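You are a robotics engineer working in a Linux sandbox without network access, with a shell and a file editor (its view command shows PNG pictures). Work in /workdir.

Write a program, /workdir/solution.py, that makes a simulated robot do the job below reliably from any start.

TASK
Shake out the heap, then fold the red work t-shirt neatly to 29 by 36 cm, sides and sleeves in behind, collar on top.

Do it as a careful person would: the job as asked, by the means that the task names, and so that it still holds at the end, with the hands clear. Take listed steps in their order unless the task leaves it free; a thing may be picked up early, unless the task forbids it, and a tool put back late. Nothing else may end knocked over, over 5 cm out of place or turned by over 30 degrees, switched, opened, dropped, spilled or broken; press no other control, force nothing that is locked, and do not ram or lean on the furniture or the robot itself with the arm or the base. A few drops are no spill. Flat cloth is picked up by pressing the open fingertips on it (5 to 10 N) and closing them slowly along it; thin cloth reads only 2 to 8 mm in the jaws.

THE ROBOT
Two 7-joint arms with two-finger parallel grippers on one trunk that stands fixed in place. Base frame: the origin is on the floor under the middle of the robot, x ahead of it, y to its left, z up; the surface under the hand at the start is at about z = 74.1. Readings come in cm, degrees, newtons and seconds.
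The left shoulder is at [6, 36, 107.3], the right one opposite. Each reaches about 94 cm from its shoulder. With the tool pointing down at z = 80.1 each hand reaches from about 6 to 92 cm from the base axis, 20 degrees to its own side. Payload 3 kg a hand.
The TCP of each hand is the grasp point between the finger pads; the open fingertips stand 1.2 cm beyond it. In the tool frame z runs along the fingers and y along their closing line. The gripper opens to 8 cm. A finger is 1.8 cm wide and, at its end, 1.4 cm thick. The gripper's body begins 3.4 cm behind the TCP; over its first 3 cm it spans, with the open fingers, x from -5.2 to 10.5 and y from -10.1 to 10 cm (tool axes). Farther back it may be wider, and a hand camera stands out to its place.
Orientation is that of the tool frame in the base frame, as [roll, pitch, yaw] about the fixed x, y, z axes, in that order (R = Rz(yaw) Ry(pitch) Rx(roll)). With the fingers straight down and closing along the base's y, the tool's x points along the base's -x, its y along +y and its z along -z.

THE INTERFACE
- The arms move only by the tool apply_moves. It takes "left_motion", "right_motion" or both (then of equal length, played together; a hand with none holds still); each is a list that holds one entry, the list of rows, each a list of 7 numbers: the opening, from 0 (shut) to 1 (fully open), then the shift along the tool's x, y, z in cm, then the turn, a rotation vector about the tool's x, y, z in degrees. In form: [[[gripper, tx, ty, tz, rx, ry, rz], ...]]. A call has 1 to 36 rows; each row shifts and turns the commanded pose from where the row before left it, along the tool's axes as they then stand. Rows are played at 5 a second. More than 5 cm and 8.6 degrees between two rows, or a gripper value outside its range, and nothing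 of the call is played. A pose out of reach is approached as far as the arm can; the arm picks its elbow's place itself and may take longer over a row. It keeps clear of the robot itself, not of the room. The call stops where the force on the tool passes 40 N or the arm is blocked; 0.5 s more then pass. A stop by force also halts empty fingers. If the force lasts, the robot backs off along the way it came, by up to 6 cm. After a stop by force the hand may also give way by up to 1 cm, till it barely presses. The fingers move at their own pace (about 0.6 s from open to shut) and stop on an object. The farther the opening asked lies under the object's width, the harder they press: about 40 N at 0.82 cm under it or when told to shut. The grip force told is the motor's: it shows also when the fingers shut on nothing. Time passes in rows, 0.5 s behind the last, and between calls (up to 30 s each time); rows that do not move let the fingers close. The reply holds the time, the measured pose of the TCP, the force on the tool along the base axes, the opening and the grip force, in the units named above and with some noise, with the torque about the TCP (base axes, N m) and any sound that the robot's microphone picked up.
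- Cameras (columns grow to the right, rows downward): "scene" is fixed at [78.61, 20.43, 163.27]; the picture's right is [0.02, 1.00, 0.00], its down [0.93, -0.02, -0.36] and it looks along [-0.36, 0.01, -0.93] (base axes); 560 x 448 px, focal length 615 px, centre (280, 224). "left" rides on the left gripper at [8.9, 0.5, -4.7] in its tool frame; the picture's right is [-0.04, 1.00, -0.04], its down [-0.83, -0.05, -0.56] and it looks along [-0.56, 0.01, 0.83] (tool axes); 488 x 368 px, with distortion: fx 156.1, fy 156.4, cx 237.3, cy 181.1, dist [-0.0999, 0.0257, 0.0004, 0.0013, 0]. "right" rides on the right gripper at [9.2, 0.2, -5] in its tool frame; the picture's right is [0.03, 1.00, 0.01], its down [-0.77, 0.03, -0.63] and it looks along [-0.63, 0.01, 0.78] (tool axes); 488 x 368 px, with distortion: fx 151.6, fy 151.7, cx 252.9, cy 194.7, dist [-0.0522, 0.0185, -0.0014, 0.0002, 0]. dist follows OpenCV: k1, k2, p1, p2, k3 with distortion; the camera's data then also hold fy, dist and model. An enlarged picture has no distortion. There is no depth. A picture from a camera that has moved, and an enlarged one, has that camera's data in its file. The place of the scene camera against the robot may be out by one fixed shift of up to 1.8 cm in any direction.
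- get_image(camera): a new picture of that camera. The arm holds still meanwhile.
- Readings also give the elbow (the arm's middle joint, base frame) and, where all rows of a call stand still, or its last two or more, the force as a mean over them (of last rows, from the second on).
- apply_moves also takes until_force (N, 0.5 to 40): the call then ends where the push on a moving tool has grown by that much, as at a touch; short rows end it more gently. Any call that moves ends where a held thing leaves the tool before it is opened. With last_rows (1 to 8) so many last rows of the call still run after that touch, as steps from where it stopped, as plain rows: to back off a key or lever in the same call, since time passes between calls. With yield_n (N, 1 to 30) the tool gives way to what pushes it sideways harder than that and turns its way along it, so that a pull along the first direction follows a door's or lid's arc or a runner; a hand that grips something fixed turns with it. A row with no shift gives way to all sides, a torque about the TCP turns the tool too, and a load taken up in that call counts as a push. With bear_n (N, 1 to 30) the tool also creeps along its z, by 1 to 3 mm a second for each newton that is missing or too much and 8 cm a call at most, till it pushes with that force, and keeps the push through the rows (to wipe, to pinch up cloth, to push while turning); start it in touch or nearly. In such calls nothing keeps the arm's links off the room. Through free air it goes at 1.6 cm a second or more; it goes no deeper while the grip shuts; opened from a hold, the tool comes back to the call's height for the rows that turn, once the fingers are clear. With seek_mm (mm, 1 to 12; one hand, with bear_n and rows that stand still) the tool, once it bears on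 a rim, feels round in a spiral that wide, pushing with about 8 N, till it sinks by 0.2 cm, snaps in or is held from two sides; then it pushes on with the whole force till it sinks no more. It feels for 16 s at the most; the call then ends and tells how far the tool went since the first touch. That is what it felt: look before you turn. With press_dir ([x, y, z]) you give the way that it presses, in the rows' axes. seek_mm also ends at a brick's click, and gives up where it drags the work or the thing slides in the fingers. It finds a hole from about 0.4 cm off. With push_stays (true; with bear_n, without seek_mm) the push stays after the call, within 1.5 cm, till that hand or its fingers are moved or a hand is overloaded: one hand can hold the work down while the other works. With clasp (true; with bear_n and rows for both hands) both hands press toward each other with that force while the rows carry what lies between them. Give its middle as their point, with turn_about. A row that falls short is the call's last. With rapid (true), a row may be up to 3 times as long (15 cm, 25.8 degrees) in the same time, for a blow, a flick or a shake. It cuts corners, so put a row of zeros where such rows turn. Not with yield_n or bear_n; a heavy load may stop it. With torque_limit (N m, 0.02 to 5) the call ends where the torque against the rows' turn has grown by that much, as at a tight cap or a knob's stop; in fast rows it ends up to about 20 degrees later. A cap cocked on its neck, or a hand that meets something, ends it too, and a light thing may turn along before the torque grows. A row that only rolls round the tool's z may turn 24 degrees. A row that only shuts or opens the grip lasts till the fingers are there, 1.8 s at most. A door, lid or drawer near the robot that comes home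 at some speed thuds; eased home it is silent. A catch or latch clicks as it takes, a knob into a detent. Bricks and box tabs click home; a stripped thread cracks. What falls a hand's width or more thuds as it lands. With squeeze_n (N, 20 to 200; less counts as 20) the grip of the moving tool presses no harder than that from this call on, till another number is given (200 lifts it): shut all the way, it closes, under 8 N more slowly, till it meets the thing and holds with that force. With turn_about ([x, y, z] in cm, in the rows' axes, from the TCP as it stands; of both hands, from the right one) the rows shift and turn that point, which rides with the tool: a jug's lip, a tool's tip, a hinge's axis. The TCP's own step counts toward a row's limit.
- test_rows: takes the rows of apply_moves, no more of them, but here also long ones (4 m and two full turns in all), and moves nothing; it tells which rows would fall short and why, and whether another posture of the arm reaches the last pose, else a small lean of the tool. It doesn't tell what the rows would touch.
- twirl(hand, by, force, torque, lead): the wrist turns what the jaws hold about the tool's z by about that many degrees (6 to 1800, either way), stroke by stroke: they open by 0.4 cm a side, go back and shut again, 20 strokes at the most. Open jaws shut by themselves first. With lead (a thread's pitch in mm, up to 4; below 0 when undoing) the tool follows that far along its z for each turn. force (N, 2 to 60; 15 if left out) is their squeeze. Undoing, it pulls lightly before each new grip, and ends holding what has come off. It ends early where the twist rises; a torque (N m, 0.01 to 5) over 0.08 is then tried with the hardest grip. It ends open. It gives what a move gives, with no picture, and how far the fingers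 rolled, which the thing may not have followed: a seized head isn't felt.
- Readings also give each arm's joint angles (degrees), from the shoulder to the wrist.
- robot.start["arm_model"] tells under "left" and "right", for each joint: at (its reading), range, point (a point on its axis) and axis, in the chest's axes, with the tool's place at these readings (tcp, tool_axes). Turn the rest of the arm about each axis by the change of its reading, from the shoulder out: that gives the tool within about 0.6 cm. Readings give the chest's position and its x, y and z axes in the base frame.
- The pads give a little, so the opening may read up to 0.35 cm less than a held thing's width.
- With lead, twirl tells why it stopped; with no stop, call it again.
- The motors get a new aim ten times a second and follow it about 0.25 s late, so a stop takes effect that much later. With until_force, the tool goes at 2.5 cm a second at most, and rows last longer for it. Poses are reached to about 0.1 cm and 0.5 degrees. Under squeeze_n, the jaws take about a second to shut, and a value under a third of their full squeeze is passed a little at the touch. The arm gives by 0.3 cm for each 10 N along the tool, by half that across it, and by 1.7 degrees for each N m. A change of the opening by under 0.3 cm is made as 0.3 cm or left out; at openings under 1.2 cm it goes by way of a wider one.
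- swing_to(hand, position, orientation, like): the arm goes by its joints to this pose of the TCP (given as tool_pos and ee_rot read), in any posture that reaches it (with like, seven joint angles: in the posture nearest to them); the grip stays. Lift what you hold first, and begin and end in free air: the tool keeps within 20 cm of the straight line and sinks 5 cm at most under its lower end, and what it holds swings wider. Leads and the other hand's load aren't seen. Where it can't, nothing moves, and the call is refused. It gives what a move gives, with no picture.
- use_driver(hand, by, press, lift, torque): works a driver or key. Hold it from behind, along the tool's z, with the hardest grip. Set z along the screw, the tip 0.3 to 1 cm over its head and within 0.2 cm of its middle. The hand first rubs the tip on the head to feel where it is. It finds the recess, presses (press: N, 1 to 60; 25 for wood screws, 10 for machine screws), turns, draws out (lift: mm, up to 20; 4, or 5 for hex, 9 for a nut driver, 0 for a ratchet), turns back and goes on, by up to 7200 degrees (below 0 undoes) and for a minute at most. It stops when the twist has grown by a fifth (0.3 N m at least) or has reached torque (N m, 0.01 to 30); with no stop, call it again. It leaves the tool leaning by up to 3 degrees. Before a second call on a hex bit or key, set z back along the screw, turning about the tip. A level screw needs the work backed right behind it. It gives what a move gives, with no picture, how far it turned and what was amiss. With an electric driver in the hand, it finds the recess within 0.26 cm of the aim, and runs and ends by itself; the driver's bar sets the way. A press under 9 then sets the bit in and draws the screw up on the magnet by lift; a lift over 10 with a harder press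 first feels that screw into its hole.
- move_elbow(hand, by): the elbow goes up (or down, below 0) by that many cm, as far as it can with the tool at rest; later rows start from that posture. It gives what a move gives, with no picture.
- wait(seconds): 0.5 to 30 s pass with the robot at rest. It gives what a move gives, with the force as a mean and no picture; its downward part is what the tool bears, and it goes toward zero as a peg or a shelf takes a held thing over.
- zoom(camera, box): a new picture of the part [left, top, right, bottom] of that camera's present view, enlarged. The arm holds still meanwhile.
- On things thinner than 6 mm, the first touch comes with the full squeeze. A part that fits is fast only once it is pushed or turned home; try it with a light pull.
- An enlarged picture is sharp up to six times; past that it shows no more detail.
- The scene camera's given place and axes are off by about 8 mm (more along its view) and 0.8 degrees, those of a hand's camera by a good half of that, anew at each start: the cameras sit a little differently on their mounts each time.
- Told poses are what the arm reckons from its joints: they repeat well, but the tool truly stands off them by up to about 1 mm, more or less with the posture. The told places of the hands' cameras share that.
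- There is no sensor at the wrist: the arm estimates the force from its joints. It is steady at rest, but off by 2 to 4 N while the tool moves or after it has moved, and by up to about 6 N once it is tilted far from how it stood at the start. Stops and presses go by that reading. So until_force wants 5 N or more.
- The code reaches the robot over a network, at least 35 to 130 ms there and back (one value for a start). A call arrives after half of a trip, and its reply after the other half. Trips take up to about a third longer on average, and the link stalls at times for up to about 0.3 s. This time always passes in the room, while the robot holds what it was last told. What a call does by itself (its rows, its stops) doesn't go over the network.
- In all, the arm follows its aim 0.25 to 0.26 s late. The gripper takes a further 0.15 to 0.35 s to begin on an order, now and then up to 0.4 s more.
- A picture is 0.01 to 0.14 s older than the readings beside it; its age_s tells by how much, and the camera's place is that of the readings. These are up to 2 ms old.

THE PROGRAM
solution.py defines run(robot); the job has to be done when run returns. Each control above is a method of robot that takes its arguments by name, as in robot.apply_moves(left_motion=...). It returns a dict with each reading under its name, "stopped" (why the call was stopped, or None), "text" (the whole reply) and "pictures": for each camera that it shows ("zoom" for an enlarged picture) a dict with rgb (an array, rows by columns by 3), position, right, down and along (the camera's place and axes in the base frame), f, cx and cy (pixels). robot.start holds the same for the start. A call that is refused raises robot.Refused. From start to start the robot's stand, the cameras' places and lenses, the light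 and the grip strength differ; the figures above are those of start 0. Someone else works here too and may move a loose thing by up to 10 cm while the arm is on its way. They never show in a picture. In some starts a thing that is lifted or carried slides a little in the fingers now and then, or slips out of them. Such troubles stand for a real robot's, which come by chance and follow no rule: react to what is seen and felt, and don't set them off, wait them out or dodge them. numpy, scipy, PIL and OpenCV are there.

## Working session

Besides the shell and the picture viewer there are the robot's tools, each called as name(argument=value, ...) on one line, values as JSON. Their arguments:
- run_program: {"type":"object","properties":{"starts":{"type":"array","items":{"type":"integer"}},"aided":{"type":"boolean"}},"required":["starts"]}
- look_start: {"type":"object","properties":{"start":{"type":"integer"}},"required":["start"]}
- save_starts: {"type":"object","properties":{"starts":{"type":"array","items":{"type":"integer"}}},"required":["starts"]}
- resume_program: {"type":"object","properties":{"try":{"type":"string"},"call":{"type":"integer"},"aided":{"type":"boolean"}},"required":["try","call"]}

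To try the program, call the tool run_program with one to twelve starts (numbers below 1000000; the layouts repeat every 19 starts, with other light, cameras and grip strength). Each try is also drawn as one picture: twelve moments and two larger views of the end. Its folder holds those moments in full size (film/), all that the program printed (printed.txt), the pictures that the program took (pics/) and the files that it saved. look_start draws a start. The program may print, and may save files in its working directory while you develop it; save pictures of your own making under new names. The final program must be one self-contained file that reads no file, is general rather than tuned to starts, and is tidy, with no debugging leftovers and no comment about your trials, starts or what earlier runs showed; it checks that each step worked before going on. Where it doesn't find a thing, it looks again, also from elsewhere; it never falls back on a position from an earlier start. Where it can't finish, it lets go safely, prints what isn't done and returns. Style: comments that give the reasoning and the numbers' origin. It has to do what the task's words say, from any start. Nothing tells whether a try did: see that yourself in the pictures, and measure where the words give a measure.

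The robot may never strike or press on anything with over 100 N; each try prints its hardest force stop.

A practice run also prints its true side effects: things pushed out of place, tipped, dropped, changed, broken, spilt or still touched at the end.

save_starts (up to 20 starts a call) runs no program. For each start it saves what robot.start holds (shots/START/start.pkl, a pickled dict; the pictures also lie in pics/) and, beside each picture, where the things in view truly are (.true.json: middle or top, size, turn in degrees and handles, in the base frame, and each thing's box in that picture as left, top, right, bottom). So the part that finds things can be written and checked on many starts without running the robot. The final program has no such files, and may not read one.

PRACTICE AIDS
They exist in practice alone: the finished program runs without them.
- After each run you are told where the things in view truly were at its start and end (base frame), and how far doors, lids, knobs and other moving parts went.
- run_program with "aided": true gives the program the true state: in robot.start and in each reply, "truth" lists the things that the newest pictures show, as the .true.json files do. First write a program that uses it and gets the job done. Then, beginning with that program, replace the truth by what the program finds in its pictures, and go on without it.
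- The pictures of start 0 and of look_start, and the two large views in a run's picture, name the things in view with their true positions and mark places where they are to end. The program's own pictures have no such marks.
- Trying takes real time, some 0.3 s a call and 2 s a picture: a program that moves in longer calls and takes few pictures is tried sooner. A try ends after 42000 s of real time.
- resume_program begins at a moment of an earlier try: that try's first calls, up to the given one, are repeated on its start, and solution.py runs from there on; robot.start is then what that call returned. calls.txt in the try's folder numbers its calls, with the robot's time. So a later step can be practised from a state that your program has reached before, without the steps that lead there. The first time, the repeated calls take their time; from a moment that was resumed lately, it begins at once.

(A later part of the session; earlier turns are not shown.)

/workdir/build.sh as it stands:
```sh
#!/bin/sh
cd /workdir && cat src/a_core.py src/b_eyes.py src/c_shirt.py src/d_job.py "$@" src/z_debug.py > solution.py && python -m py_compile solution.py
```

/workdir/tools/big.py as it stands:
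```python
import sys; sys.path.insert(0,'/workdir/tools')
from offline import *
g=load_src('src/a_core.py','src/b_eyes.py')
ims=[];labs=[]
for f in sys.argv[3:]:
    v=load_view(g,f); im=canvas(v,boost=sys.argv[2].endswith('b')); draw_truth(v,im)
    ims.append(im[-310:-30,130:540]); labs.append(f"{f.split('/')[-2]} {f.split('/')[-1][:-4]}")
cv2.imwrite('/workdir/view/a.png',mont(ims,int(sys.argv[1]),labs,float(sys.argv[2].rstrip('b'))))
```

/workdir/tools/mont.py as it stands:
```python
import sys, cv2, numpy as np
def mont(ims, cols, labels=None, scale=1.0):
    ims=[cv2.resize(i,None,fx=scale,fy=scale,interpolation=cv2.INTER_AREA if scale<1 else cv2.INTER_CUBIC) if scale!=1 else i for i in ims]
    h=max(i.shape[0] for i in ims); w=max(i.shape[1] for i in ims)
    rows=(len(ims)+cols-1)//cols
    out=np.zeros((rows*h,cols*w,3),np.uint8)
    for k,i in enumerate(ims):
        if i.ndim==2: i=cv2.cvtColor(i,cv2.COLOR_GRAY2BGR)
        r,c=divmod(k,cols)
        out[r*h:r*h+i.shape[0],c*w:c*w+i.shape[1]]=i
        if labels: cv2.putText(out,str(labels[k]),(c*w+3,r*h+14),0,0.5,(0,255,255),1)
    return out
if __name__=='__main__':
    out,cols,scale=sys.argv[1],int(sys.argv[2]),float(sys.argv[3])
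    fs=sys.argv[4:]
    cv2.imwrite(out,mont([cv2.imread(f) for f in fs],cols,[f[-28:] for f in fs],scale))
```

```bash
cd /workdir && cat src/b_eyes.py src/c_shirt.py
```

```text
# ---------------------------------------------------------------- seeing

RED = 0.28      # redness over grey: the shirt has 0.5 to 0.9, the mat -0.15 or less, walls and floor under 0.15


class View:
    """The table from above: its colours, the shirt's outline and the pale print on it."""

    def __init__(self, grid, rgb, cloth, pale):
        self.grid, self.rgb, self.cloth, self.pale = grid, rgb, cloth, pale
        self.points = grid.points(cloth)
        self.area = len(self.points) / PX ** 2
        self.depth = signed_distance(cloth)


class Eyes:
    """The hands' cameras. The fixed camera shows only a part of the table and is often behind an arm."""

    def __init__(self, arms):
        self.arms, self.mount, self.grey = arms, {}, {}
        for hand in HANDS:
            picture = arms.state["pictures"][hand]
            axes = turn("xyz", arms.state[hand + "_ee_rot"])
            self.mount[hand] = {**picture, **{key: np.asarray(picture[key]) @ axes for key in ("right", "down", "along")},
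                                "position": (np.asarray(picture["position"]) - arms.state[hand + "_tool_pos"]) @ axes}
            # The white gripper fills the picture's lowest rows: it tells this camera's colour cast.
            self.grey[hand] = np.median(chroma(picture["rgb"])[-15:, 100:-100], axis=(0, 1))
        self.deep = self.clutter = self.grid = None

    def camera(self, hand):
        """The hand's camera as it stands now, in the base frame."""
        axes, mount = turn("xyz", self.arms.state[hand + "_ee_rot"]), self.mount[hand]
        return {**mount, **{key: axes @ mount[key] for key in ("right", "down", "along")},
                "position": axes @ mount["position"] + self.arms.state[hand + "_tool_pos"]}

    def colours(self, hand, points):
        """Takes an enlarged picture of a grid of points: their colours, chroma over grey, and which are seen."""
        points = self.arms.frame.to_base(points)
        size = np.array(self.mount[hand]["rgb"].shape[1::-1])
        pixels = project({**self.camera(hand), "dist": None}, points[::8, ::8]).reshape(-1, 2)
        pixels = pixels[((pixels >= 0) & (pixels < size)).all(1)]
        box = [*np.maximum(pixels.min(0) - 6, 0), *np.minimum(pixels.max(0) + 6, size)] if len(pixels) > 20 else [0, 0, *size]
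        picture = self.arms.call("zoom", camera=hand, box=[int(b) for b in box])["pictures"]["zoom"]
        rgb, seen = sample(picture, points)
        return rgb, chroma(rgb) - self.grey[hand], seen

    def survey(self):
        """Finds the table's edges and the corner where other things stand, and sets the table's axes.
        Returns False if no heap on a mat is in view."""
        grid = Grid((5, -55), (135, 125))
        _, tint, seen = self.colours("left", grid.level(0))
        heap = largest(morph(seen & (tint[..., 0] > RED), cv2.MORPH_OPEN, 2.0))
        if heap.sum() < 150 * PX ** 2:
            return False
        near = morph(heap, cv2.MORPH_DILATE, 5.0)
        mat = np.median(tint[morph(near, cv2.MORPH_DILATE, 8.0) & ~near], axis=0)
        likeness = np.where(near, 1, np.clip(tint @ mat / (mat @ mat), 0, 1) * seen)
        middle = grid.points(heap).mean(0)

        # Turned the right way, the mat's edges are the sharpest steps in the means of rows and columns.
        local = Grid((-62, -62), (62, 62))
        ticks, band, best = local.x[:, 0], np.abs(local.x[:, 0]) < 22, None
        for yaw in np.arange(-25, 25.1, 0.5):
            axes = turn("z", yaw)[:2, :2]
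            steps = []
            for x, y in ((local.x[:, band][:, ::4], local.y[:, band][:, ::4]), (local.x[band][::4].T, local.y[band][::4].T)):
                profile = grid.at(likeness, np.stack([x, y], -1) @ axes.T + middle).reshape(x.shape).mean(1)
                steps.append(ndimage.gaussian_filter1d(profile, 2.0, order=1))
            edges = [steps[0] * (ticks < 0), steps[1] * (ticks < 0), -steps[0] * (ticks > 0)]
            score = sum(edge.max() for edge in edges)
            if best is None or score > best[0]:
                best = score, yaw, axes, [ticks[edge.argmax()] for edge in edges]
        _, yaw, axes, (front, right, back) = best
        corner = middle + axes @ [front, right]
        self.deep = back - front

        # Whatever else is on the table stands at the back left; keep the front right corner of that area.
        other = (grid.points(morph(seen & (likeness < 0.1), cv2.MORPH_OPEN, 1.0)) - corner) @ axes
        other = other[(other[:, 0] > 5) & (other[:, 0] < self.deep - 5) & (other[:, 1] > 25 - right)]
        self.clutter = other.min(0) if len(other) else np.array([self.deep, 120.0])
        self.arms.frame = Frame([*corner, NOMINAL_TOP], yaw)
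        self.grid = Grid((-12, -12), (self.deep + 2, 130))
        return True

    def top_view(self, hand="left", grid=None):
        """What lies on the table, as that hand sees it from where it is."""
        grid = grid or self.grid
        rgb, tint, seen = self.colours(hand, grid.level(0.5))
        free = seen & (grid.x < self.deep) & ~((grid.x > self.clutter[0] - 2) & (grid.y > self.clutter[1] - 2))
        red = morph(free & (tint[..., 0] > RED), cv2.MORPH_OPEN, 0.3)
        top = free & (grid.x > 1) & (grid.y > 1) & (grid.x < self.deep - 2)
        bare = top & ~morph(red, cv2.MORPH_DILATE, 2.0)
        mat = np.median(tint[bare], axis=0) if bare.any() else np.array([-0.25, 0.2])
        green = tint @ mat / (mat @ mat) > 0.5
        # The print is neither red nor green, and counts as cloth where red lies round it.
        cloth = red | (top & ~green & ndimage.binary_fill_holes(morph(red, cv2.MORPH_CLOSE, 4.0)))
        cloth = largest(morph(cloth, cv2.MORPH_OPEN, 0.5), red)
        cloth |= ndimage.binary_fill_holes(cloth) & ~morph(green, cv2.MORPH_OPEN, 0.8)
        pale = morph(cloth, cv2.MORPH_ERODE, 0.8) & ~red
        if red.any():
            pale &= rgb[..., 1] > 1.4 * np.median(rgb[red][:, 1])
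        return View(grid, rgb, cloth, pale)

    def hanging(self, hand, holder):
        """Outline points of what hangs from the other hand, on the upright plane through that hand."""
        top = self.arms.position(holder)
        sight = unit((top - self.arms.frame.from_base(self.camera(hand)["position"]))[:2])
        across = np.array([-sight[1], sight[0], 0.0])
        grid = Grid((-25, -15), (25, top[2] + 5))
        _, tint, seen = self.colours(hand, [*top[:2], 0] + grid.x[..., None] * across + grid.y[..., None] * [0, 0, 1])
        red = morph(seen & (tint[..., 0] > RED + 0.1), cv2.MORPH_OPEN, 0.5)
        points = grid.points(largest(morph(red, cv2.MORPH_CLOSE, 1.0)))
        return [*top[:2], 0] + points[:, :1] * across + points[:, 1:] * [0, 0, 1]


# ---------------------------------------------------------------- the shirt's shape

# Half the outline of the t-shirt lying flat, in cm across from its middle and up from the hem.
HEM, ARMPIT, CUFF, SLEEVE, NECK = (22.7, 0.0), (22.7, 39.5), (28.0, 40.0), (35.5, 51.0), (7.5, 69.5)
HALF = np.array([HEM, ARMPIT, CUFF, SLEEVE, (22.0, 62.5), NECK, (3.5, 67.7)])
PATTERN = np.concatenate([HALF, HALF[::-1] * [-1, 1]])


def resample(polygon, spacing):
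    """Evenly spaced points round a closed polygon."""
    closed = np.concatenate([polygon, polygon[:1]])
    run = np.concatenate([[0], np.cumsum(np.linalg.norm(np.diff(closed, axis=0), axis=1))])
    stations = np.arange(0, run[-1], spacing)
    return np.stack([np.interp(stations, run, closed[:, k]) for k in (0, 1)], -1)


PATTERN_GRID = Grid((-70, -35), (70, 105))
PATTERN_DEPTH = signed_distance(PATTERN_GRID.fill(PATTERN))
PATTERN_RIM = np.concatenate([PATTERN, resample(PATTERN, 3.0)])


class Layout:
    """The shirt lying flat but for one straight crease that runs roughly along the table's front edge.
    Parameters: the hem's middle (2), the heading from hem to collar, the size,
    the crease's distance from the origin and the heading of its normal, which points to the cloth."""

    def __init__(self, parameters):
        self.parameters = np.asarray(parameters, float)
        x, y, self.heading, self.size, self.offset, normal = parameters
        self.origin, self.normal = np.array([x, y]), along(normal)
        self.axes = np.stack([along(self.heading - 90), along(self.heading)])
        self.misfit = np.inf

    def spread(self, points):
        """Where points of the pattern would lie without the crease."""
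        return self.origin + self.size * np.asarray(points, float) @ self.axes

    def to_pattern(self, points):
        return (np.asarray(points, float) - self.origin) @ self.axes.T / self.size

    def beyond(self, points):
        """Distance of table points from the crease, on the cloth's side."""
        return np.asarray(points) @ self.normal - self.offset

    def mirror(self, points):
        return points - 2 * self.beyond(points)[..., None] * self.normal

    def place(self, points):
        """Where points of the pattern lie."""
        flat = self.spread(points)
        return np.where(self.beyond(flat)[..., None] < 0, self.mirror(flat), flat)

    def other_layer(self):
        """The same layout, told from the part that is folded over."""
        normal = heading(self.normal)
        twin = Layout([*self.mirror(self.origin), 2 * normal + 180 - self.heading, self.size, self.offset, normal])
        twin.misfit = self.misfit
        return twin

    def errors(self, view, outline):
        """How far the seen outline is from the modelled one, and how far the model sticks out of the cloth."""
        inside = np.maximum(*(PATTERN_GRID.at(PATTERN_DEPTH, self.to_pattern(points))
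                              for points in (outline, self.mirror(outline))))
        return np.concatenate([np.minimum(inside, self.beyond(outline)),
                               np.minimum(view.grid.at(view.depth, self.place(PATTERN_RIM)), 0)])


def front_crease(outline):
    """The line along the longest straight stretch of the outline's near side: offset and normal's heading."""
    def support(normal):
        distance = outline @ along(normal)
        return np.sum(distance < np.percentile(distance, 8) + 1.5)
    normal = max(np.arange(-30.0, 31.0), key=support)
    return np.percentile(outline @ along(normal), 15), normal


def fit_layout(view):
    """The layout that best explains the outline: a coarse search over all headings and
    crease positions, and then least squares from the best few."""
    outline = resample(view.grid.outline(view.cloth), 2.0)
    offset, normal = front_crease(outline)
    out, side = along(normal), along(normal + 90)
    middle = (np.max(outline @ side) + np.min(outline @ side)) / 2
    reach = np.max(outline @ out)
    guesses = []
    for angle in range(0, 360, 6):
        corners = Layout([0, 0, angle, 1, 0, 0]).spread(PATTERN)
        # The part that lies farthest from the crease is taken as the unfolded one.
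        start = ((reach - np.max(corners @ out)) * out
                 + (middle - (np.max(corners @ side) + np.min(corners @ side)) / 2) * side)
        options = [Layout([*(start + a * out + b * side), angle, 1, offset, normal])
                   for a in (-2, 0, 2, 5) for b in (-4, -2, 0, 2, 4)]
        costs = [np.minimum(np.abs(option.errors(view, outline)), 4).mean() for option in options]
        guesses.append((min(costs), options[int(np.argmin(costs))].parameters))

    def residuals(parameters):
        # Sizes differ by some percent only. Many small terms keep the robust loss from discounting that.
        return np.append(Layout(parameters).errors(view, outline), np.full(100, 7 * (parameters[3] - 1)))

    layouts = []
    for _, guess in sorted(guesses, key=lambda guess: guess[0])[:8]:
        layout = Layout(optimize.least_squares(residuals, guess, loss="cauchy", f_scale=0.7,
                                               x_scale=[1, 1, 2, 0.03, 1, 1], max_nfev=40).x)
        layout.misfit = np.minimum(np.abs(layout.errors(view, outline)), 4).mean()
        layouts.append(layout)
    return min(layouts, key=lambda layout: layout.misfit)
```

```bash
cd /workdir && ./build.sh && cat tools/story.py
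```

```text
"""One row per try: all full looks. usage: story.py scale dirs..."""
import sys,glob,cv2,numpy as np,re
sys.path.insert(0,'/workdir/tools')
from mont import mont
sc=float(sys.argv[1]); rows=[]
for d in sys.argv[2:]:
    fs=[f for f in sorted(glob.glob(d+'/v*.jpg'))]
    ims=[(f,cv2.imread(f)) for f in fs]; ims=[(f,i) for f,i in ims if i.shape[1]>500][1:]
    rows.append([(d.split('start')[-1]+' '+f.split('/')[-1][:-4],i[-330:-10,110:540]) for f,i in ims])
    print(d.split('/')[-1], ' | '.join(re.sub(r'\s+',' ',l.strip())[:70] if not l.startswith(('  FIT','  HANG')) else ('m'+re.search(r'misfit (\S+)',l).group(1) if 'FIT' in l else 'L'+l.split()[-1]) for l in open(d+'/log.txt') if l.startswith(('ACT','MISHAP','REFUSED','Traceback','  FIT','  HANG'))).replace('ACT ',''))
n=max(map(len,rows)); blank=('',np.zeros((320,430,3),np.uint8))
flat=[x for r in rows for x in r+[blank]*(n-len(r))]
cv2.imwrite('/workdir/view/a.png',mont([x[1] for x in flat],n,[x[0] for x in flat],sc))
```

run_program(starts=[0,1,2,3,4,5,7,8,10,11,13,16], aided=true)

```text
start 0: the program ran to its end; ended at 202 s after 81 calls; force stops 0; side effects: none; picture: runs/008_start0/film.png
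truly, at the start (base frame, cm): red work t-shirt middle [66.4, 26.1, 77.9], its own corners (two of the hem, then the upper outer ends) [[67.4, 33.2, 74.3], [67.1, 23.2, 74.3], [48.3, 28.9, 74.2], [73.8, 30.1, 74.2]], the middle of its top edge [60.5, 19.2, 74.3], 14% lying open
truly, at the end (base frame, cm): red work t-shirt middle [51.8, 29.4, 74.9], its own corners (two of the hem, then the upper outer ends) [[81.1, 5.8, 74.6], [84.2, 51.1, 74.3], [41.1, 52.4, 76.6], [34.0, -4.0, 74.3]], the middle of its top edge [49.1, 29.7, 74.8], 67% lying open
real 3292

start 1: the program ran to its end; ended at 227 s after 81 calls; force stops 0; side effects: none; picture: runs/008_start1/film.png
truly, at the start (base frame, cm): red work t-shirt middle [62.9, 23.5, 78.0], its own corners (two of the hem, then the upper outer ends) [[63.1, 14.1, 74.0], [61.1, 24.7, 73.8], [74.9, 14.7, 74.8], [56.6, 17.0, 73.7]], the middle of its top edge [66.7, 34.2, 74.1], 12% lying open
truly, at the end (base frame, cm): red work t-shirt middle [49.5, 25.3, 74.4], its own corners (two of the hem, then the upper outer ends) [[54.4, -9.9, 74.9], [41.1, -9.4, 75.6], [57.5, 43.0, 74.4], [50.4, 42.8, 75.3]], the middle of its top edge [54.0, 55.1, 73.8], 49% lying open
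real 2776

start 2: the program ran to its end; ended at 204 s after 70 calls; force stops 0; side effects: none; picture: runs/008_start2/film.png
truly, at the start (base frame, cm): red work t-shirt middle [69.9, 20.8, 78.2], its own corners (two of the hem, then the upper outer ends) [[70.5, 30.1, 74.2], [71.6, 19.5, 74.0], [58.7, 30.5, 75.0], [76.8, 26.7, 73.9]], the middle of its top edge [65.2, 10.4, 74.3], 12% lying open
truly, at the end (base frame, cm): red work t-shirt middle [60.3, 20.9, 74.3], its own corners (two of the hem, then the upper outer ends) [[76.2, -15.6, 74.0], [35.5, -11.3, 74.1], [54.2, 38.6, 74.6], [77.9, 36.6, 74.0]], the middle of its top edge [62.9, 50.1, 74.0], 79% lying open
real 3087

start 3: the program ran to its end; ended at 298 s after 108 calls; force stops 0; side effects: none; picture: runs/008_start3/film.png
truly, at the start (base frame, cm): red work t-shirt middle [65.1, 18.0, 78.3], its own corners (two of the hem, then the upper outer ends) [[64.5, 8.6, 74.2], [63.4, 19.3, 74.0], [76.3, 8.2, 75.1], [58.2, 12.1, 74.0]], the middle of its top edge [69.8, 28.4, 74.3], 12% lying open
truly, at the end (base frame, cm): red work t-shirt middle [51.7, 21.2, 74.8], its own corners (two of the hem, then the upper outer ends) [[53.7, -13.7, 76.0], [40.4, -11.7, 74.6], [61.4, 37.6, 74.4], [55.7, 36.7, 77.0]], the middle of its top edge [57.7, 50.2, 74.1], 46% lying open
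real 3140

start 4: the program ran to its end; ended at 160 s after 61 calls; force stops 0; side effects: none; picture: runs/008_start4/film.png
truly, at the start (base frame, cm): red work t-shirt middle [61.9, 14.3, 78.0], its own corners (two of the hem, then the upper outer ends) [[63.7, 6.4, 74.2], [65.6, 17.3, 74.2], [70.2, 7.1, 74.2], [56.6, 10.0, 74.1]], the middle of its top edge [70.7, 26.9, 74.4], 14% lying open
truly, at the end (base frame, cm): red work t-shirt middle [53.4, 21.1, 74.9], its own corners (two of the hem, then the upper outer ends) [[37.0, -12.6, 74.2], [59.0, -9.0, 74.8], [67.4, 42.8, 74.1], [71.1, 23.8, 74.1]], the middle of its top edge [46.9, 49.8, 74.2], 57% lying open
real 2845

start 5: the program ran to its end; ended at 193 s after 66 calls; force stops 0; side effects: none; picture: runs/008_start5/film.png
truly, at the start (base frame, cm): red work t-shirt middle [60.0, 32.1, 78.6], its own corners (two of the hem, then the upper outer ends) [[61.0, 40.0, 74.9], [64.6, 34.5, 75.0], [49.0, 41.7, 76.0], [68.0, 42.7, 74.9]], the middle of its top edge [60.0, 23.5, 75.2], 14% lying open
truly, at the end (base frame, cm): red work t-shirt middle [45.4, 37.3, 75.4], its own corners (two of the hem, then the upper outer ends) [[30.9, 0.0, 76.8], [61.2, 29.0, 75.0], [31.4, 71.9, 76.1], [76.2, 27.6, 75.7]], the middle of its top edge [58.1, 60.9, 75.0], 60% lying open
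real 3055

start 7: the program ran to its end; ended at 205 s after 81 calls; force stops 0; side effects: none; picture: runs/008_start7/film.png
truly, at the start (base frame, cm): red work t-shirt middle [59.1, 30.7, 78.5], its own corners (two of the hem, then the upper outer ends) [[60.4, 21.4, 74.4], [57.2, 31.7, 74.3], [72.1, 23.4, 75.3], [53.6, 23.5, 74.2]], the middle of its top edge [61.6, 41.8, 74.5], 12% lying open
truly, at the end (base frame, cm): red work t-shirt middle [44.2, 31.9, 74.9], its own corners (two of the hem, then the upper outer ends) [[35.3, -8.4, 74.5], [62.9, 23.9, 74.2], [33.0, 69.5, 75.0], [69.9, 18.4, 74.7]], the middle of its top edge [57.4, 53.1, 74.7], 52% lying open
real 3291

start 8: the program ran to its end; ended at 227 s after 81 calls; force stops 0; side effects: none; picture: runs/008_start8/film.png
truly, at the start (base frame, cm): red work t-shirt middle [64.4, 26.8, 78.3], its own corners (two of the hem, then the upper outer ends) [[64.0, 36.2, 74.2], [66.2, 25.7, 74.0], [52.2, 35.3, 75.0], [70.6, 33.4, 74.0]], the middle of its top edge [60.8, 16.0, 74.3], 12% lying open
truly, at the end (base frame, cm): red work t-shirt middle [46.0, 27.9, 74.8], its own corners (two of the hem, then the upper outer ends) [[51.8, -5.6, 76.8], [38.7, -5.9, 74.6], [51.4, 45.7, 74.5], [49.9, 43.7, 75.6]], the middle of its top edge [50.1, 57.8, 74.1], 48% lying open
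real 3016

start 10: the program ran to its end; ended at 151 s after 60 calls; force stops 0; side effects: none; picture: runs/008_start10/film.png
truly, at the start (base frame, cm): red work t-shirt middle [52.4, 36.6, 77.5], its own corners (two of the hem, then the upper outer ends) [[46.0, 41.0, 74.0], [51.5, 30.6, 74.8], [41.0, 39.4, 74.9], [61.8, 49.8, 73.7]], the middle of its top edge [57.1, 29.7, 73.9], 15% lying open
truly, at the end (base frame, cm): red work t-shirt middle [44.6, 45.8, 75.9], its own corners (two of the hem, then the upper outer ends) [[55.6, 28.8, 73.8], [38.2, 39.5, 73.8], [40.1, 48.2, 78.1], [44.5, 29.3, 73.8]], the middle of its top edge [46.3, 58.1, 73.8], 23% lying open
real 2738

start 11: the program ran to its end; ended at 182 s after 69 calls; force stops 0; side effects: none; picture: runs/008_start11/film.png
truly, at the start (base frame, cm): red work t-shirt middle [66.0, 22.7, 78.3], its own corners (two of the hem, then the upper outer ends) [[66.3, 32.0, 74.3], [67.7, 21.4, 74.1], [54.5, 32.0, 75.1], [72.7, 28.8, 74.0]], the middle of its top edge [61.7, 12.1, 74.4], 12% lying open
truly, at the end (base frame, cm): red work t-shirt middle [49.0, 29.4, 74.6], its own corners (two of the hem, then the upper outer ends) [[62.1, 17.7, 74.4], [33.4, -7.7, 74.1], [76.1, 12.9, 74.8], [40.2, 65.6, 74.1]], the middle of its top edge [64.6, 48.1, 74.2], 59% lying open
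real 2915

start 13: the program ran to its end; ended at 184 s after 70 calls; force stops 0; side effects: none; picture: runs/008_start13/film.png
truly, at the start (base frame, cm): red work t-shirt middle [56.9, 38.6, 77.0], its own corners (two of the hem, then the upper outer ends) [[58.2, 25.9, 73.8], [53.5, 35.9, 73.6], [66.9, 38.7, 73.7], [50.2, 27.9, 73.5]], the middle of its top edge [51.9, 51.2, 73.5], 15% lying open; black lamp holder middle [53.6, 87.5, 76.4], turned -82.0 degrees
truly, at the end (base frame, cm): red work t-shirt middle [43.0, 31.1, 74.1], its own corners (two of the hem, then the upper outer ends) [[68.2, 32.5, 73.8], [44.4, -2.1, 73.5], [67.4, 15.2, 74.2], [27.8, 67.8, 73.9]], the middle of its top edge [52.9, 49.6, 73.7], 53% lying open
real 3012

start 16: the program ran to its end; ended at 161 s after 57 calls; force stops 0; side effects: none; picture: runs/008_start16/film.png
truly, at the start (base frame, cm): red work t-shirt middle [58.3, 38.4, 78.5], its own corners (two of the hem, then the upper outer ends) [[56.0, 47.5, 74.4], [60.3, 37.7, 74.3], [44.6, 44.3, 75.3], [63.0, 46.2, 74.2]], the middle of its top edge [57.0, 27.1, 74.5], 12% lying open
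truly, at the end (base frame, cm): red work t-shirt middle [40.6, 40.3, 75.0], its own corners (two of the hem, then the upper outer ends) [[53.1, 30.6, 74.3], [30.5, 1.5, 74.3], [71.6, 33.9, 75.0], [26.9, 70.2, 74.7]], the middle of its top edge [51.2, 64.4, 74.7], 60% lying open
real 2816
```

```bash
cd /workdir && python tools/story.py 0.62 runs/008_start0 runs/008_start1 runs/008_start2 runs/008_start3 runs/008_start4 runs/008_start5
```

```text
008_start0 m2.42 | rope | L65.5 | stretch | m0.31 | rope | L68.5 | stretch | m0.38 | rope | L66.8 | stretch
008_start1 m2.28 | rope | L75.0 | stretch | m0.4 | side open 56.3 | m0.39 | side fold 58.5 | m0.19 | far_fold | half_fold | REFUSED swing_to step/half_fold/pinch/swing it found no way there; not | MISHAP it found no way there; nothing moved
008_start2 m2.36 | rope | L72.5 | stretch | m0.42 | rope | L77.8 | stretch | m0.3 | side open 54.0
008_start3 m2.25 | rope | L78.5 | stretch | m0.38 | side open 56.0 | m0.48 | side fold 58.1 | m0.53 | far_fold | MISHAP there is no cloth where a corner should lie | m0.53 | side open 57.5 | m0.24 | side fold 59.2 | m0.29 | far_fold | half_fold | REFUSED swing_to step/half_fold/pinch/swing it found no way there; not | MISHAP it found no way there; nothing moved
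008_start4 m2.31 | rope | L72.8 | stretch | MISHAP the right hand holds no cloth | m2.33 | rope | L67.5 | stretch
008_start5 m2.4 | rope | MISHAP stopped in row 12 (left hand): the held thing left the tool; th | m2.3 | rope | L68.2 | stretch | m0.81 | rope | L73.2 | stretch
```

View /workdir/view/a.png

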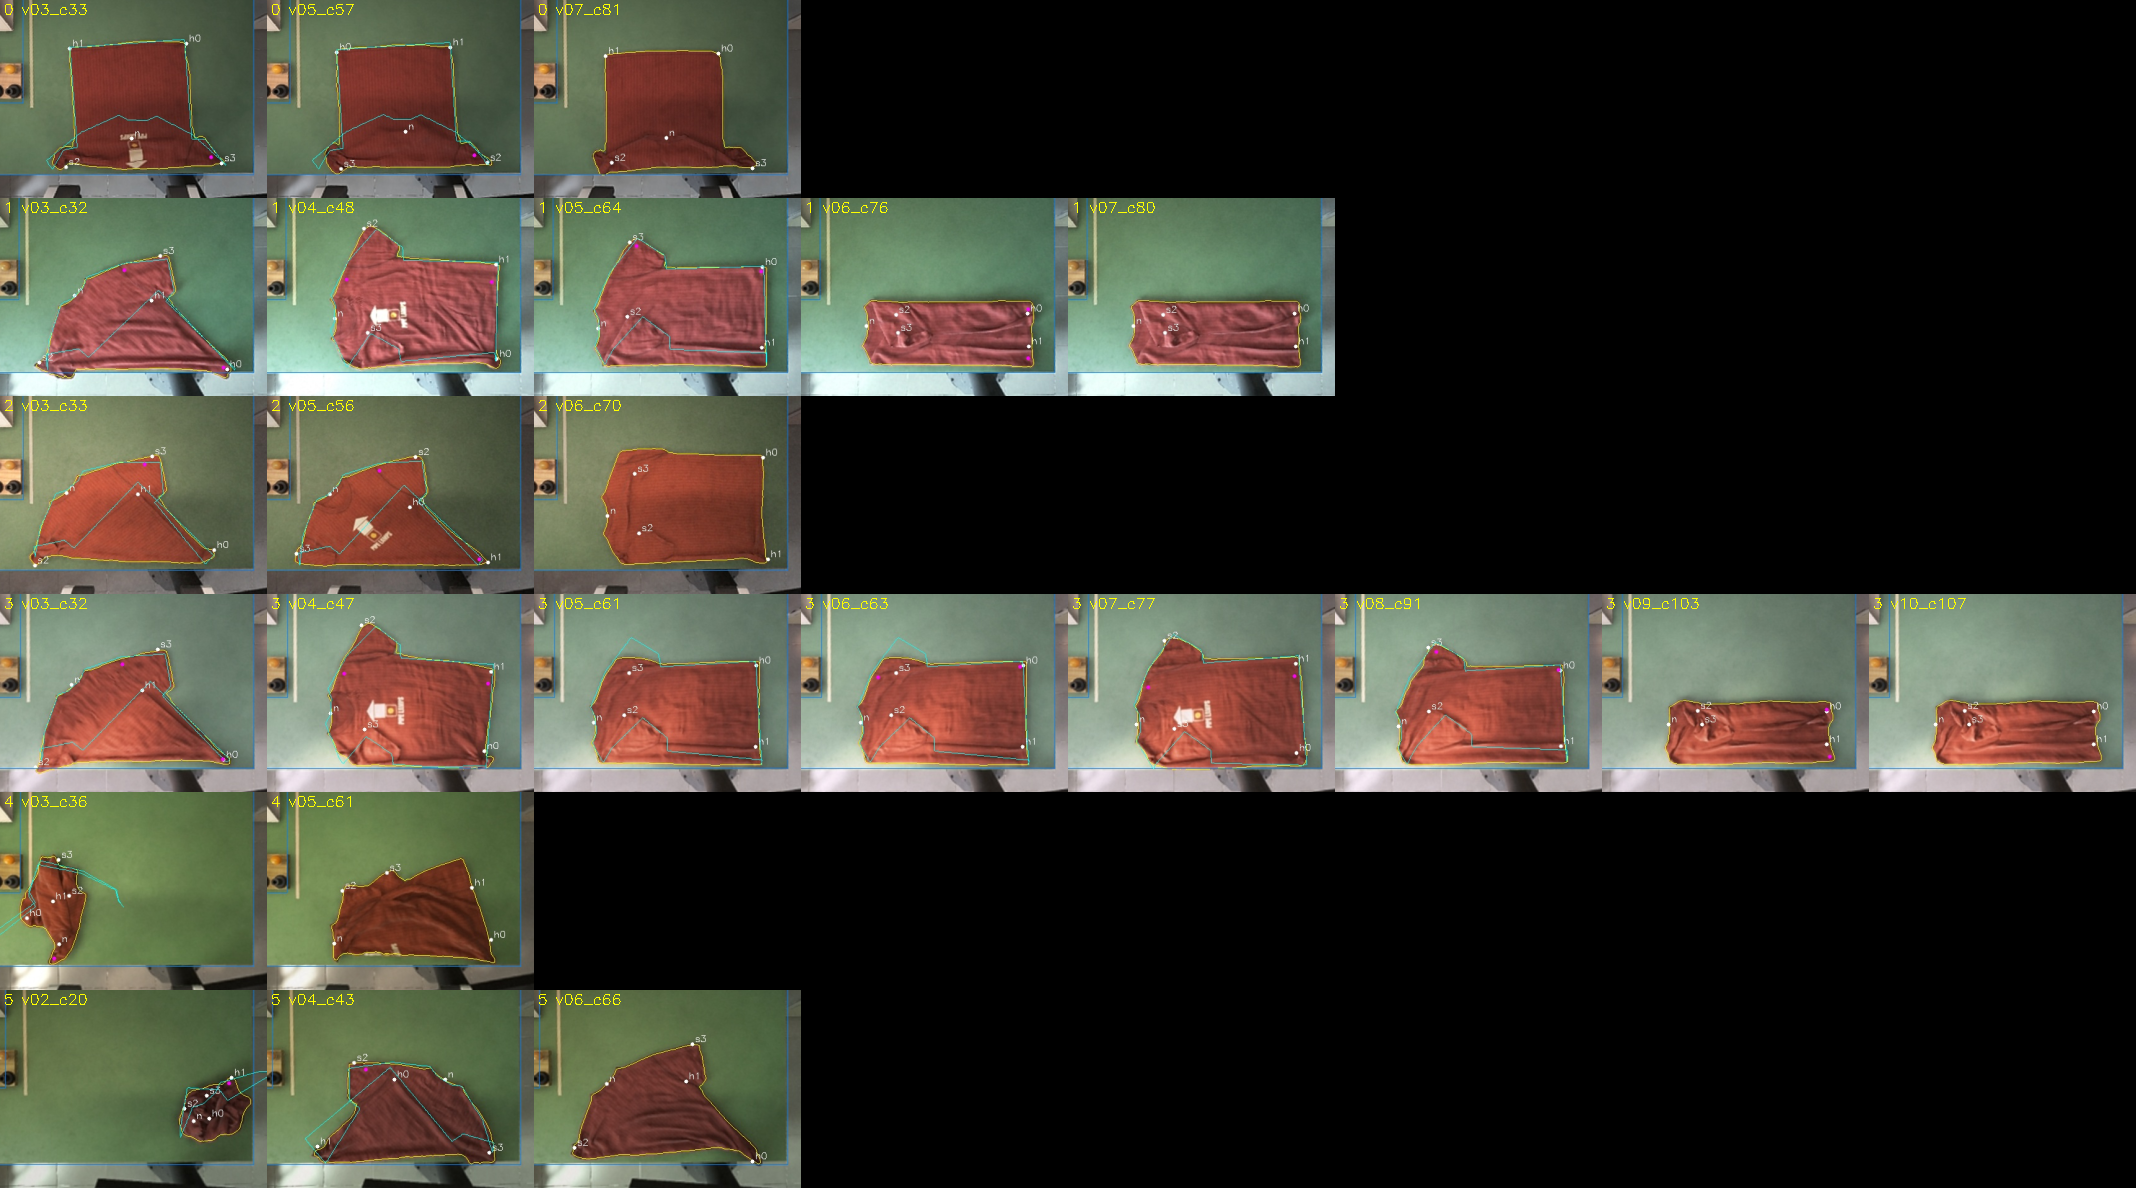

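```bash
cd /workdir && python tools/story.py 0.62 runs/008_start7 runs/008_start8 runs/008_start10 runs/008_start11 runs/008_start13 runs/008_start16; grep -h -E "TAUT|FLING" runs/008_start*/log.txt | tr '\n' ';'
```

```text
008_start7 m2.28 | rope | L72.2 | stretch | m1.77 | rope | L77.8 | stretch | m0.29 | rope | L71.5 | stretch
008_start8 m2.39 | rope | L71.8 | stretch | REFUSED swing_to step/look/swing it found no way there; nothing moved | MISHAP it found no way there; nothing moved | m0.39 | side open 54.1 | m0.56 | side fold 57.4 | m0.44 | far_fold | half_fold | REFUSED swing_to step/half_fold/pinch/swing it found no way there; not | MISHAP it found no way there; nothing moved
008_start10 m2.28 | rope | L71.8 | stretch | m0.36 | rope | L67.8 | stretch | MISHAP stopped in row 4 (right hand): the held thing left the tool; th
008_start11 m2.48 | rope | MISHAP stopped in row 11 (left hand): the held thing left the tool; th | m1.84 | rope | L68.5 | stretch | m0.51 | rope | L72.2 | stretch
008_start13 m2.42 | rope | L44.2 | m2.12 | rope | L76.8 | stretch | m0.44 | rope | L74.2 | stretch
008_start16 m2.36 | rope | L68.2 | stretch | m0.4 | rope | L74.0 | stretch
  TAUT 60.3 68.2;  FLING 18.0 50;  TAUT 62.1 67.6;  FLING 18.0 50;  TAUT 58.8 65.8;  FLING 18.0 52;  TAUT 67.0 75.8;  FLING 18.0 50;  TAUT 54.3 58.1;  FLING 17.5 54;  TAUT 56.5 62.8;  FLING 17.5 54;  TAUT 62.1 67.7;  FLING 18.0 44;  TAUT 64.3 71.0;  FLING 18.0 52;  TAUT 64.5 75.3;  FLING 18.0 50;  TAUT 71.3 77.6;  FLING 18.0 48;  TAUT 62.3 68.5;  FLING 18.0 48;  TAUT 63.2 74.8;  FLING 18.0 50;  TAUT 65.9 74.7;  FLING 18.0 50;  TAUT 65.9 78.0;  FLING 18.0 42;  TAUT 70.3 81.7;  FLING 18.0 40;  TAUT 52.0 57.1;  FLING 17.5 48;  TAUT 71.6 79.8;  FLING 18.0 44;  TAUT 54.0 59.2;  FLING 17.5 50;  TAUT 56.1 64.8;  FLING 17.5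 50;  TAUT 55.5 58.6;  FLING 17.5 50;  TAUT 57.2 64.7;  FLING 17.5 50;  TAUT 60.9 70.4;  FLING 18.0 50;  TAUT 55.9 62.1;  FLING 18.0 52;  TAUT 61.9 71.3;  FLING 18.0 52;  TAUT 66.3 74.4;  FLING 18.0 52;  TAUT 59.8 63.4;  FLING 18.0 50;  TAUT 67.4 75.6;  FLING 18.0 50;  TAUT 64.5 71.6;  FLING 18.0 50;  TAUT 66.8 74.9;  FLING 18.0 54;  TAUT 52.1 57.6;  FLING 17.5 56;  TAUT 55.4 63.4;  FLING 17.5 56;
```

View /workdir/view/a.png

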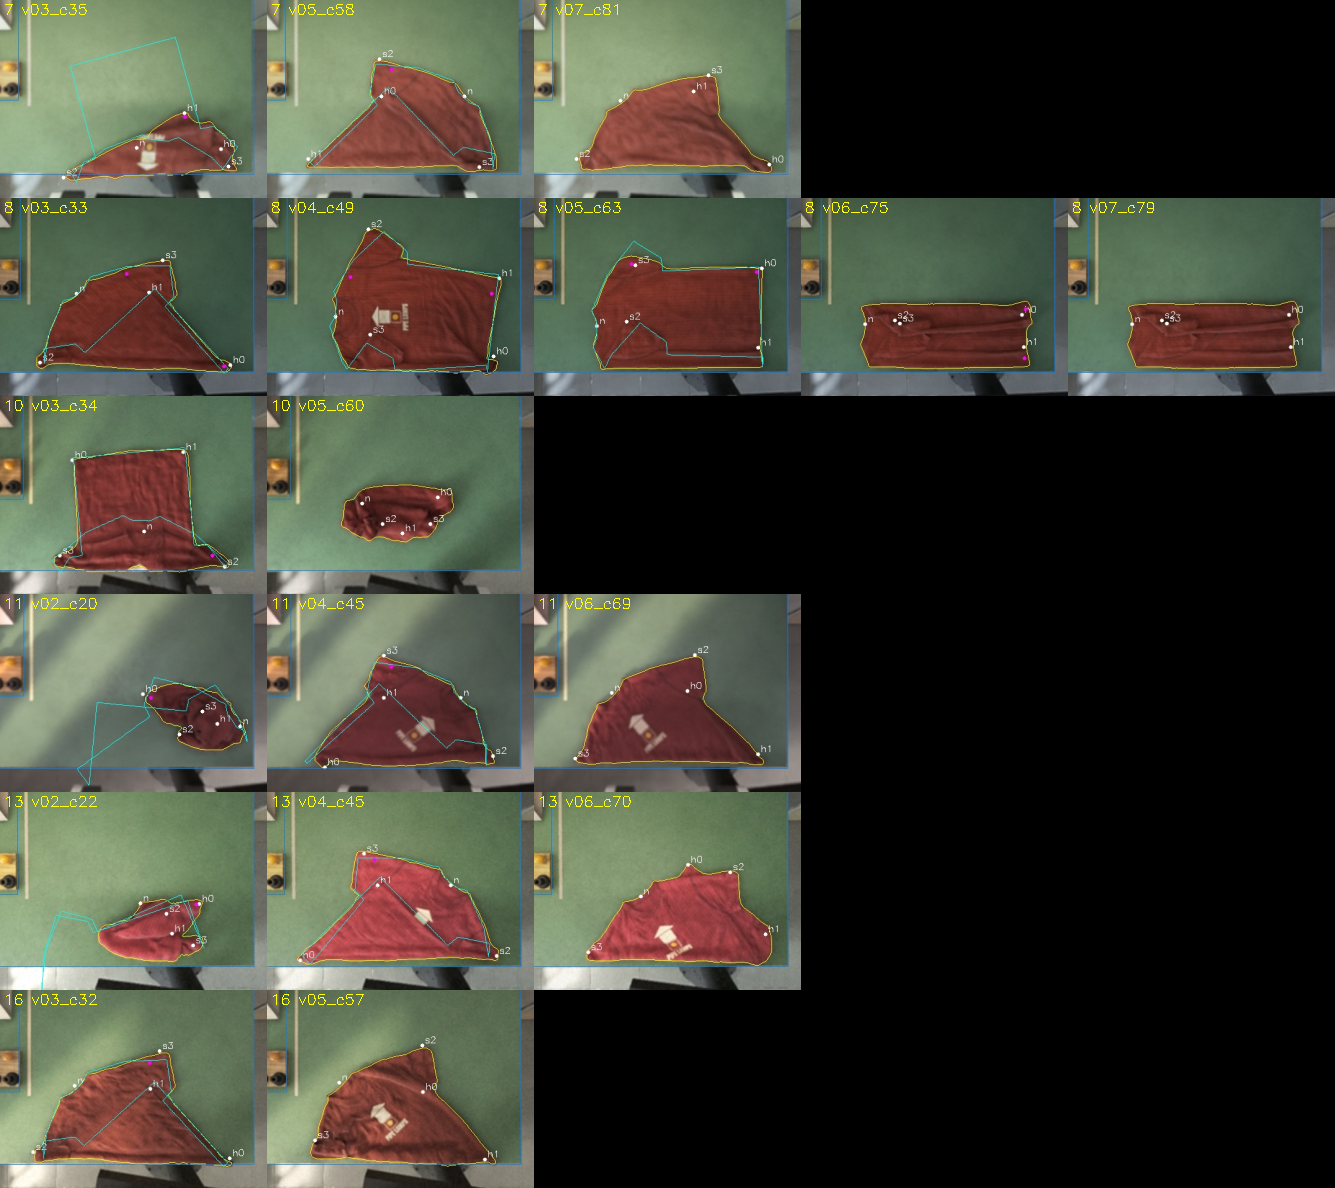

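```bash
cd /workdir && python tools/big.py 3 1.5b runs/008_start1/v04*.pkl runs/008_start1/v05*.pkl runs/008_start1/v06*.pkl runs/008_start3/v07*.pkl runs/008_start3/v08*.pkl runs/008_start3/v09*.pkl runs/008_start8/v04*.pkl runs/008_start8/v05*.pkl runs/008_start8/v06*.pkl; grep -h -E "BOX [123]" runs/008_start{1,3,8}/log.txt
```

```text
  BOX 1 [28.2 43.3] [0. 1.] [51.8 69.4] fill 0.78
  BOX 2 [16.  42.9] [0. 1.] [26.6 69.1] fill 0.94
  BOX 1 [23.  44.8] [0. 1.] [43.  69.4] fill 0.91
  BOX 1 [26.1 43.3] [-0.  1.] [48.8 69. ] fill 0.79
  BOX 2 [14.3 42.6] [0. 1.] [26.  68.3] fill 0.92
  BOX 1 [24.1 44.6] [0. 1.] [45.8 68.8] fill 0.87
  BOX 2 [14.9 43.7] [-0.  1.] [26.7 69.2] fill 0.93
```

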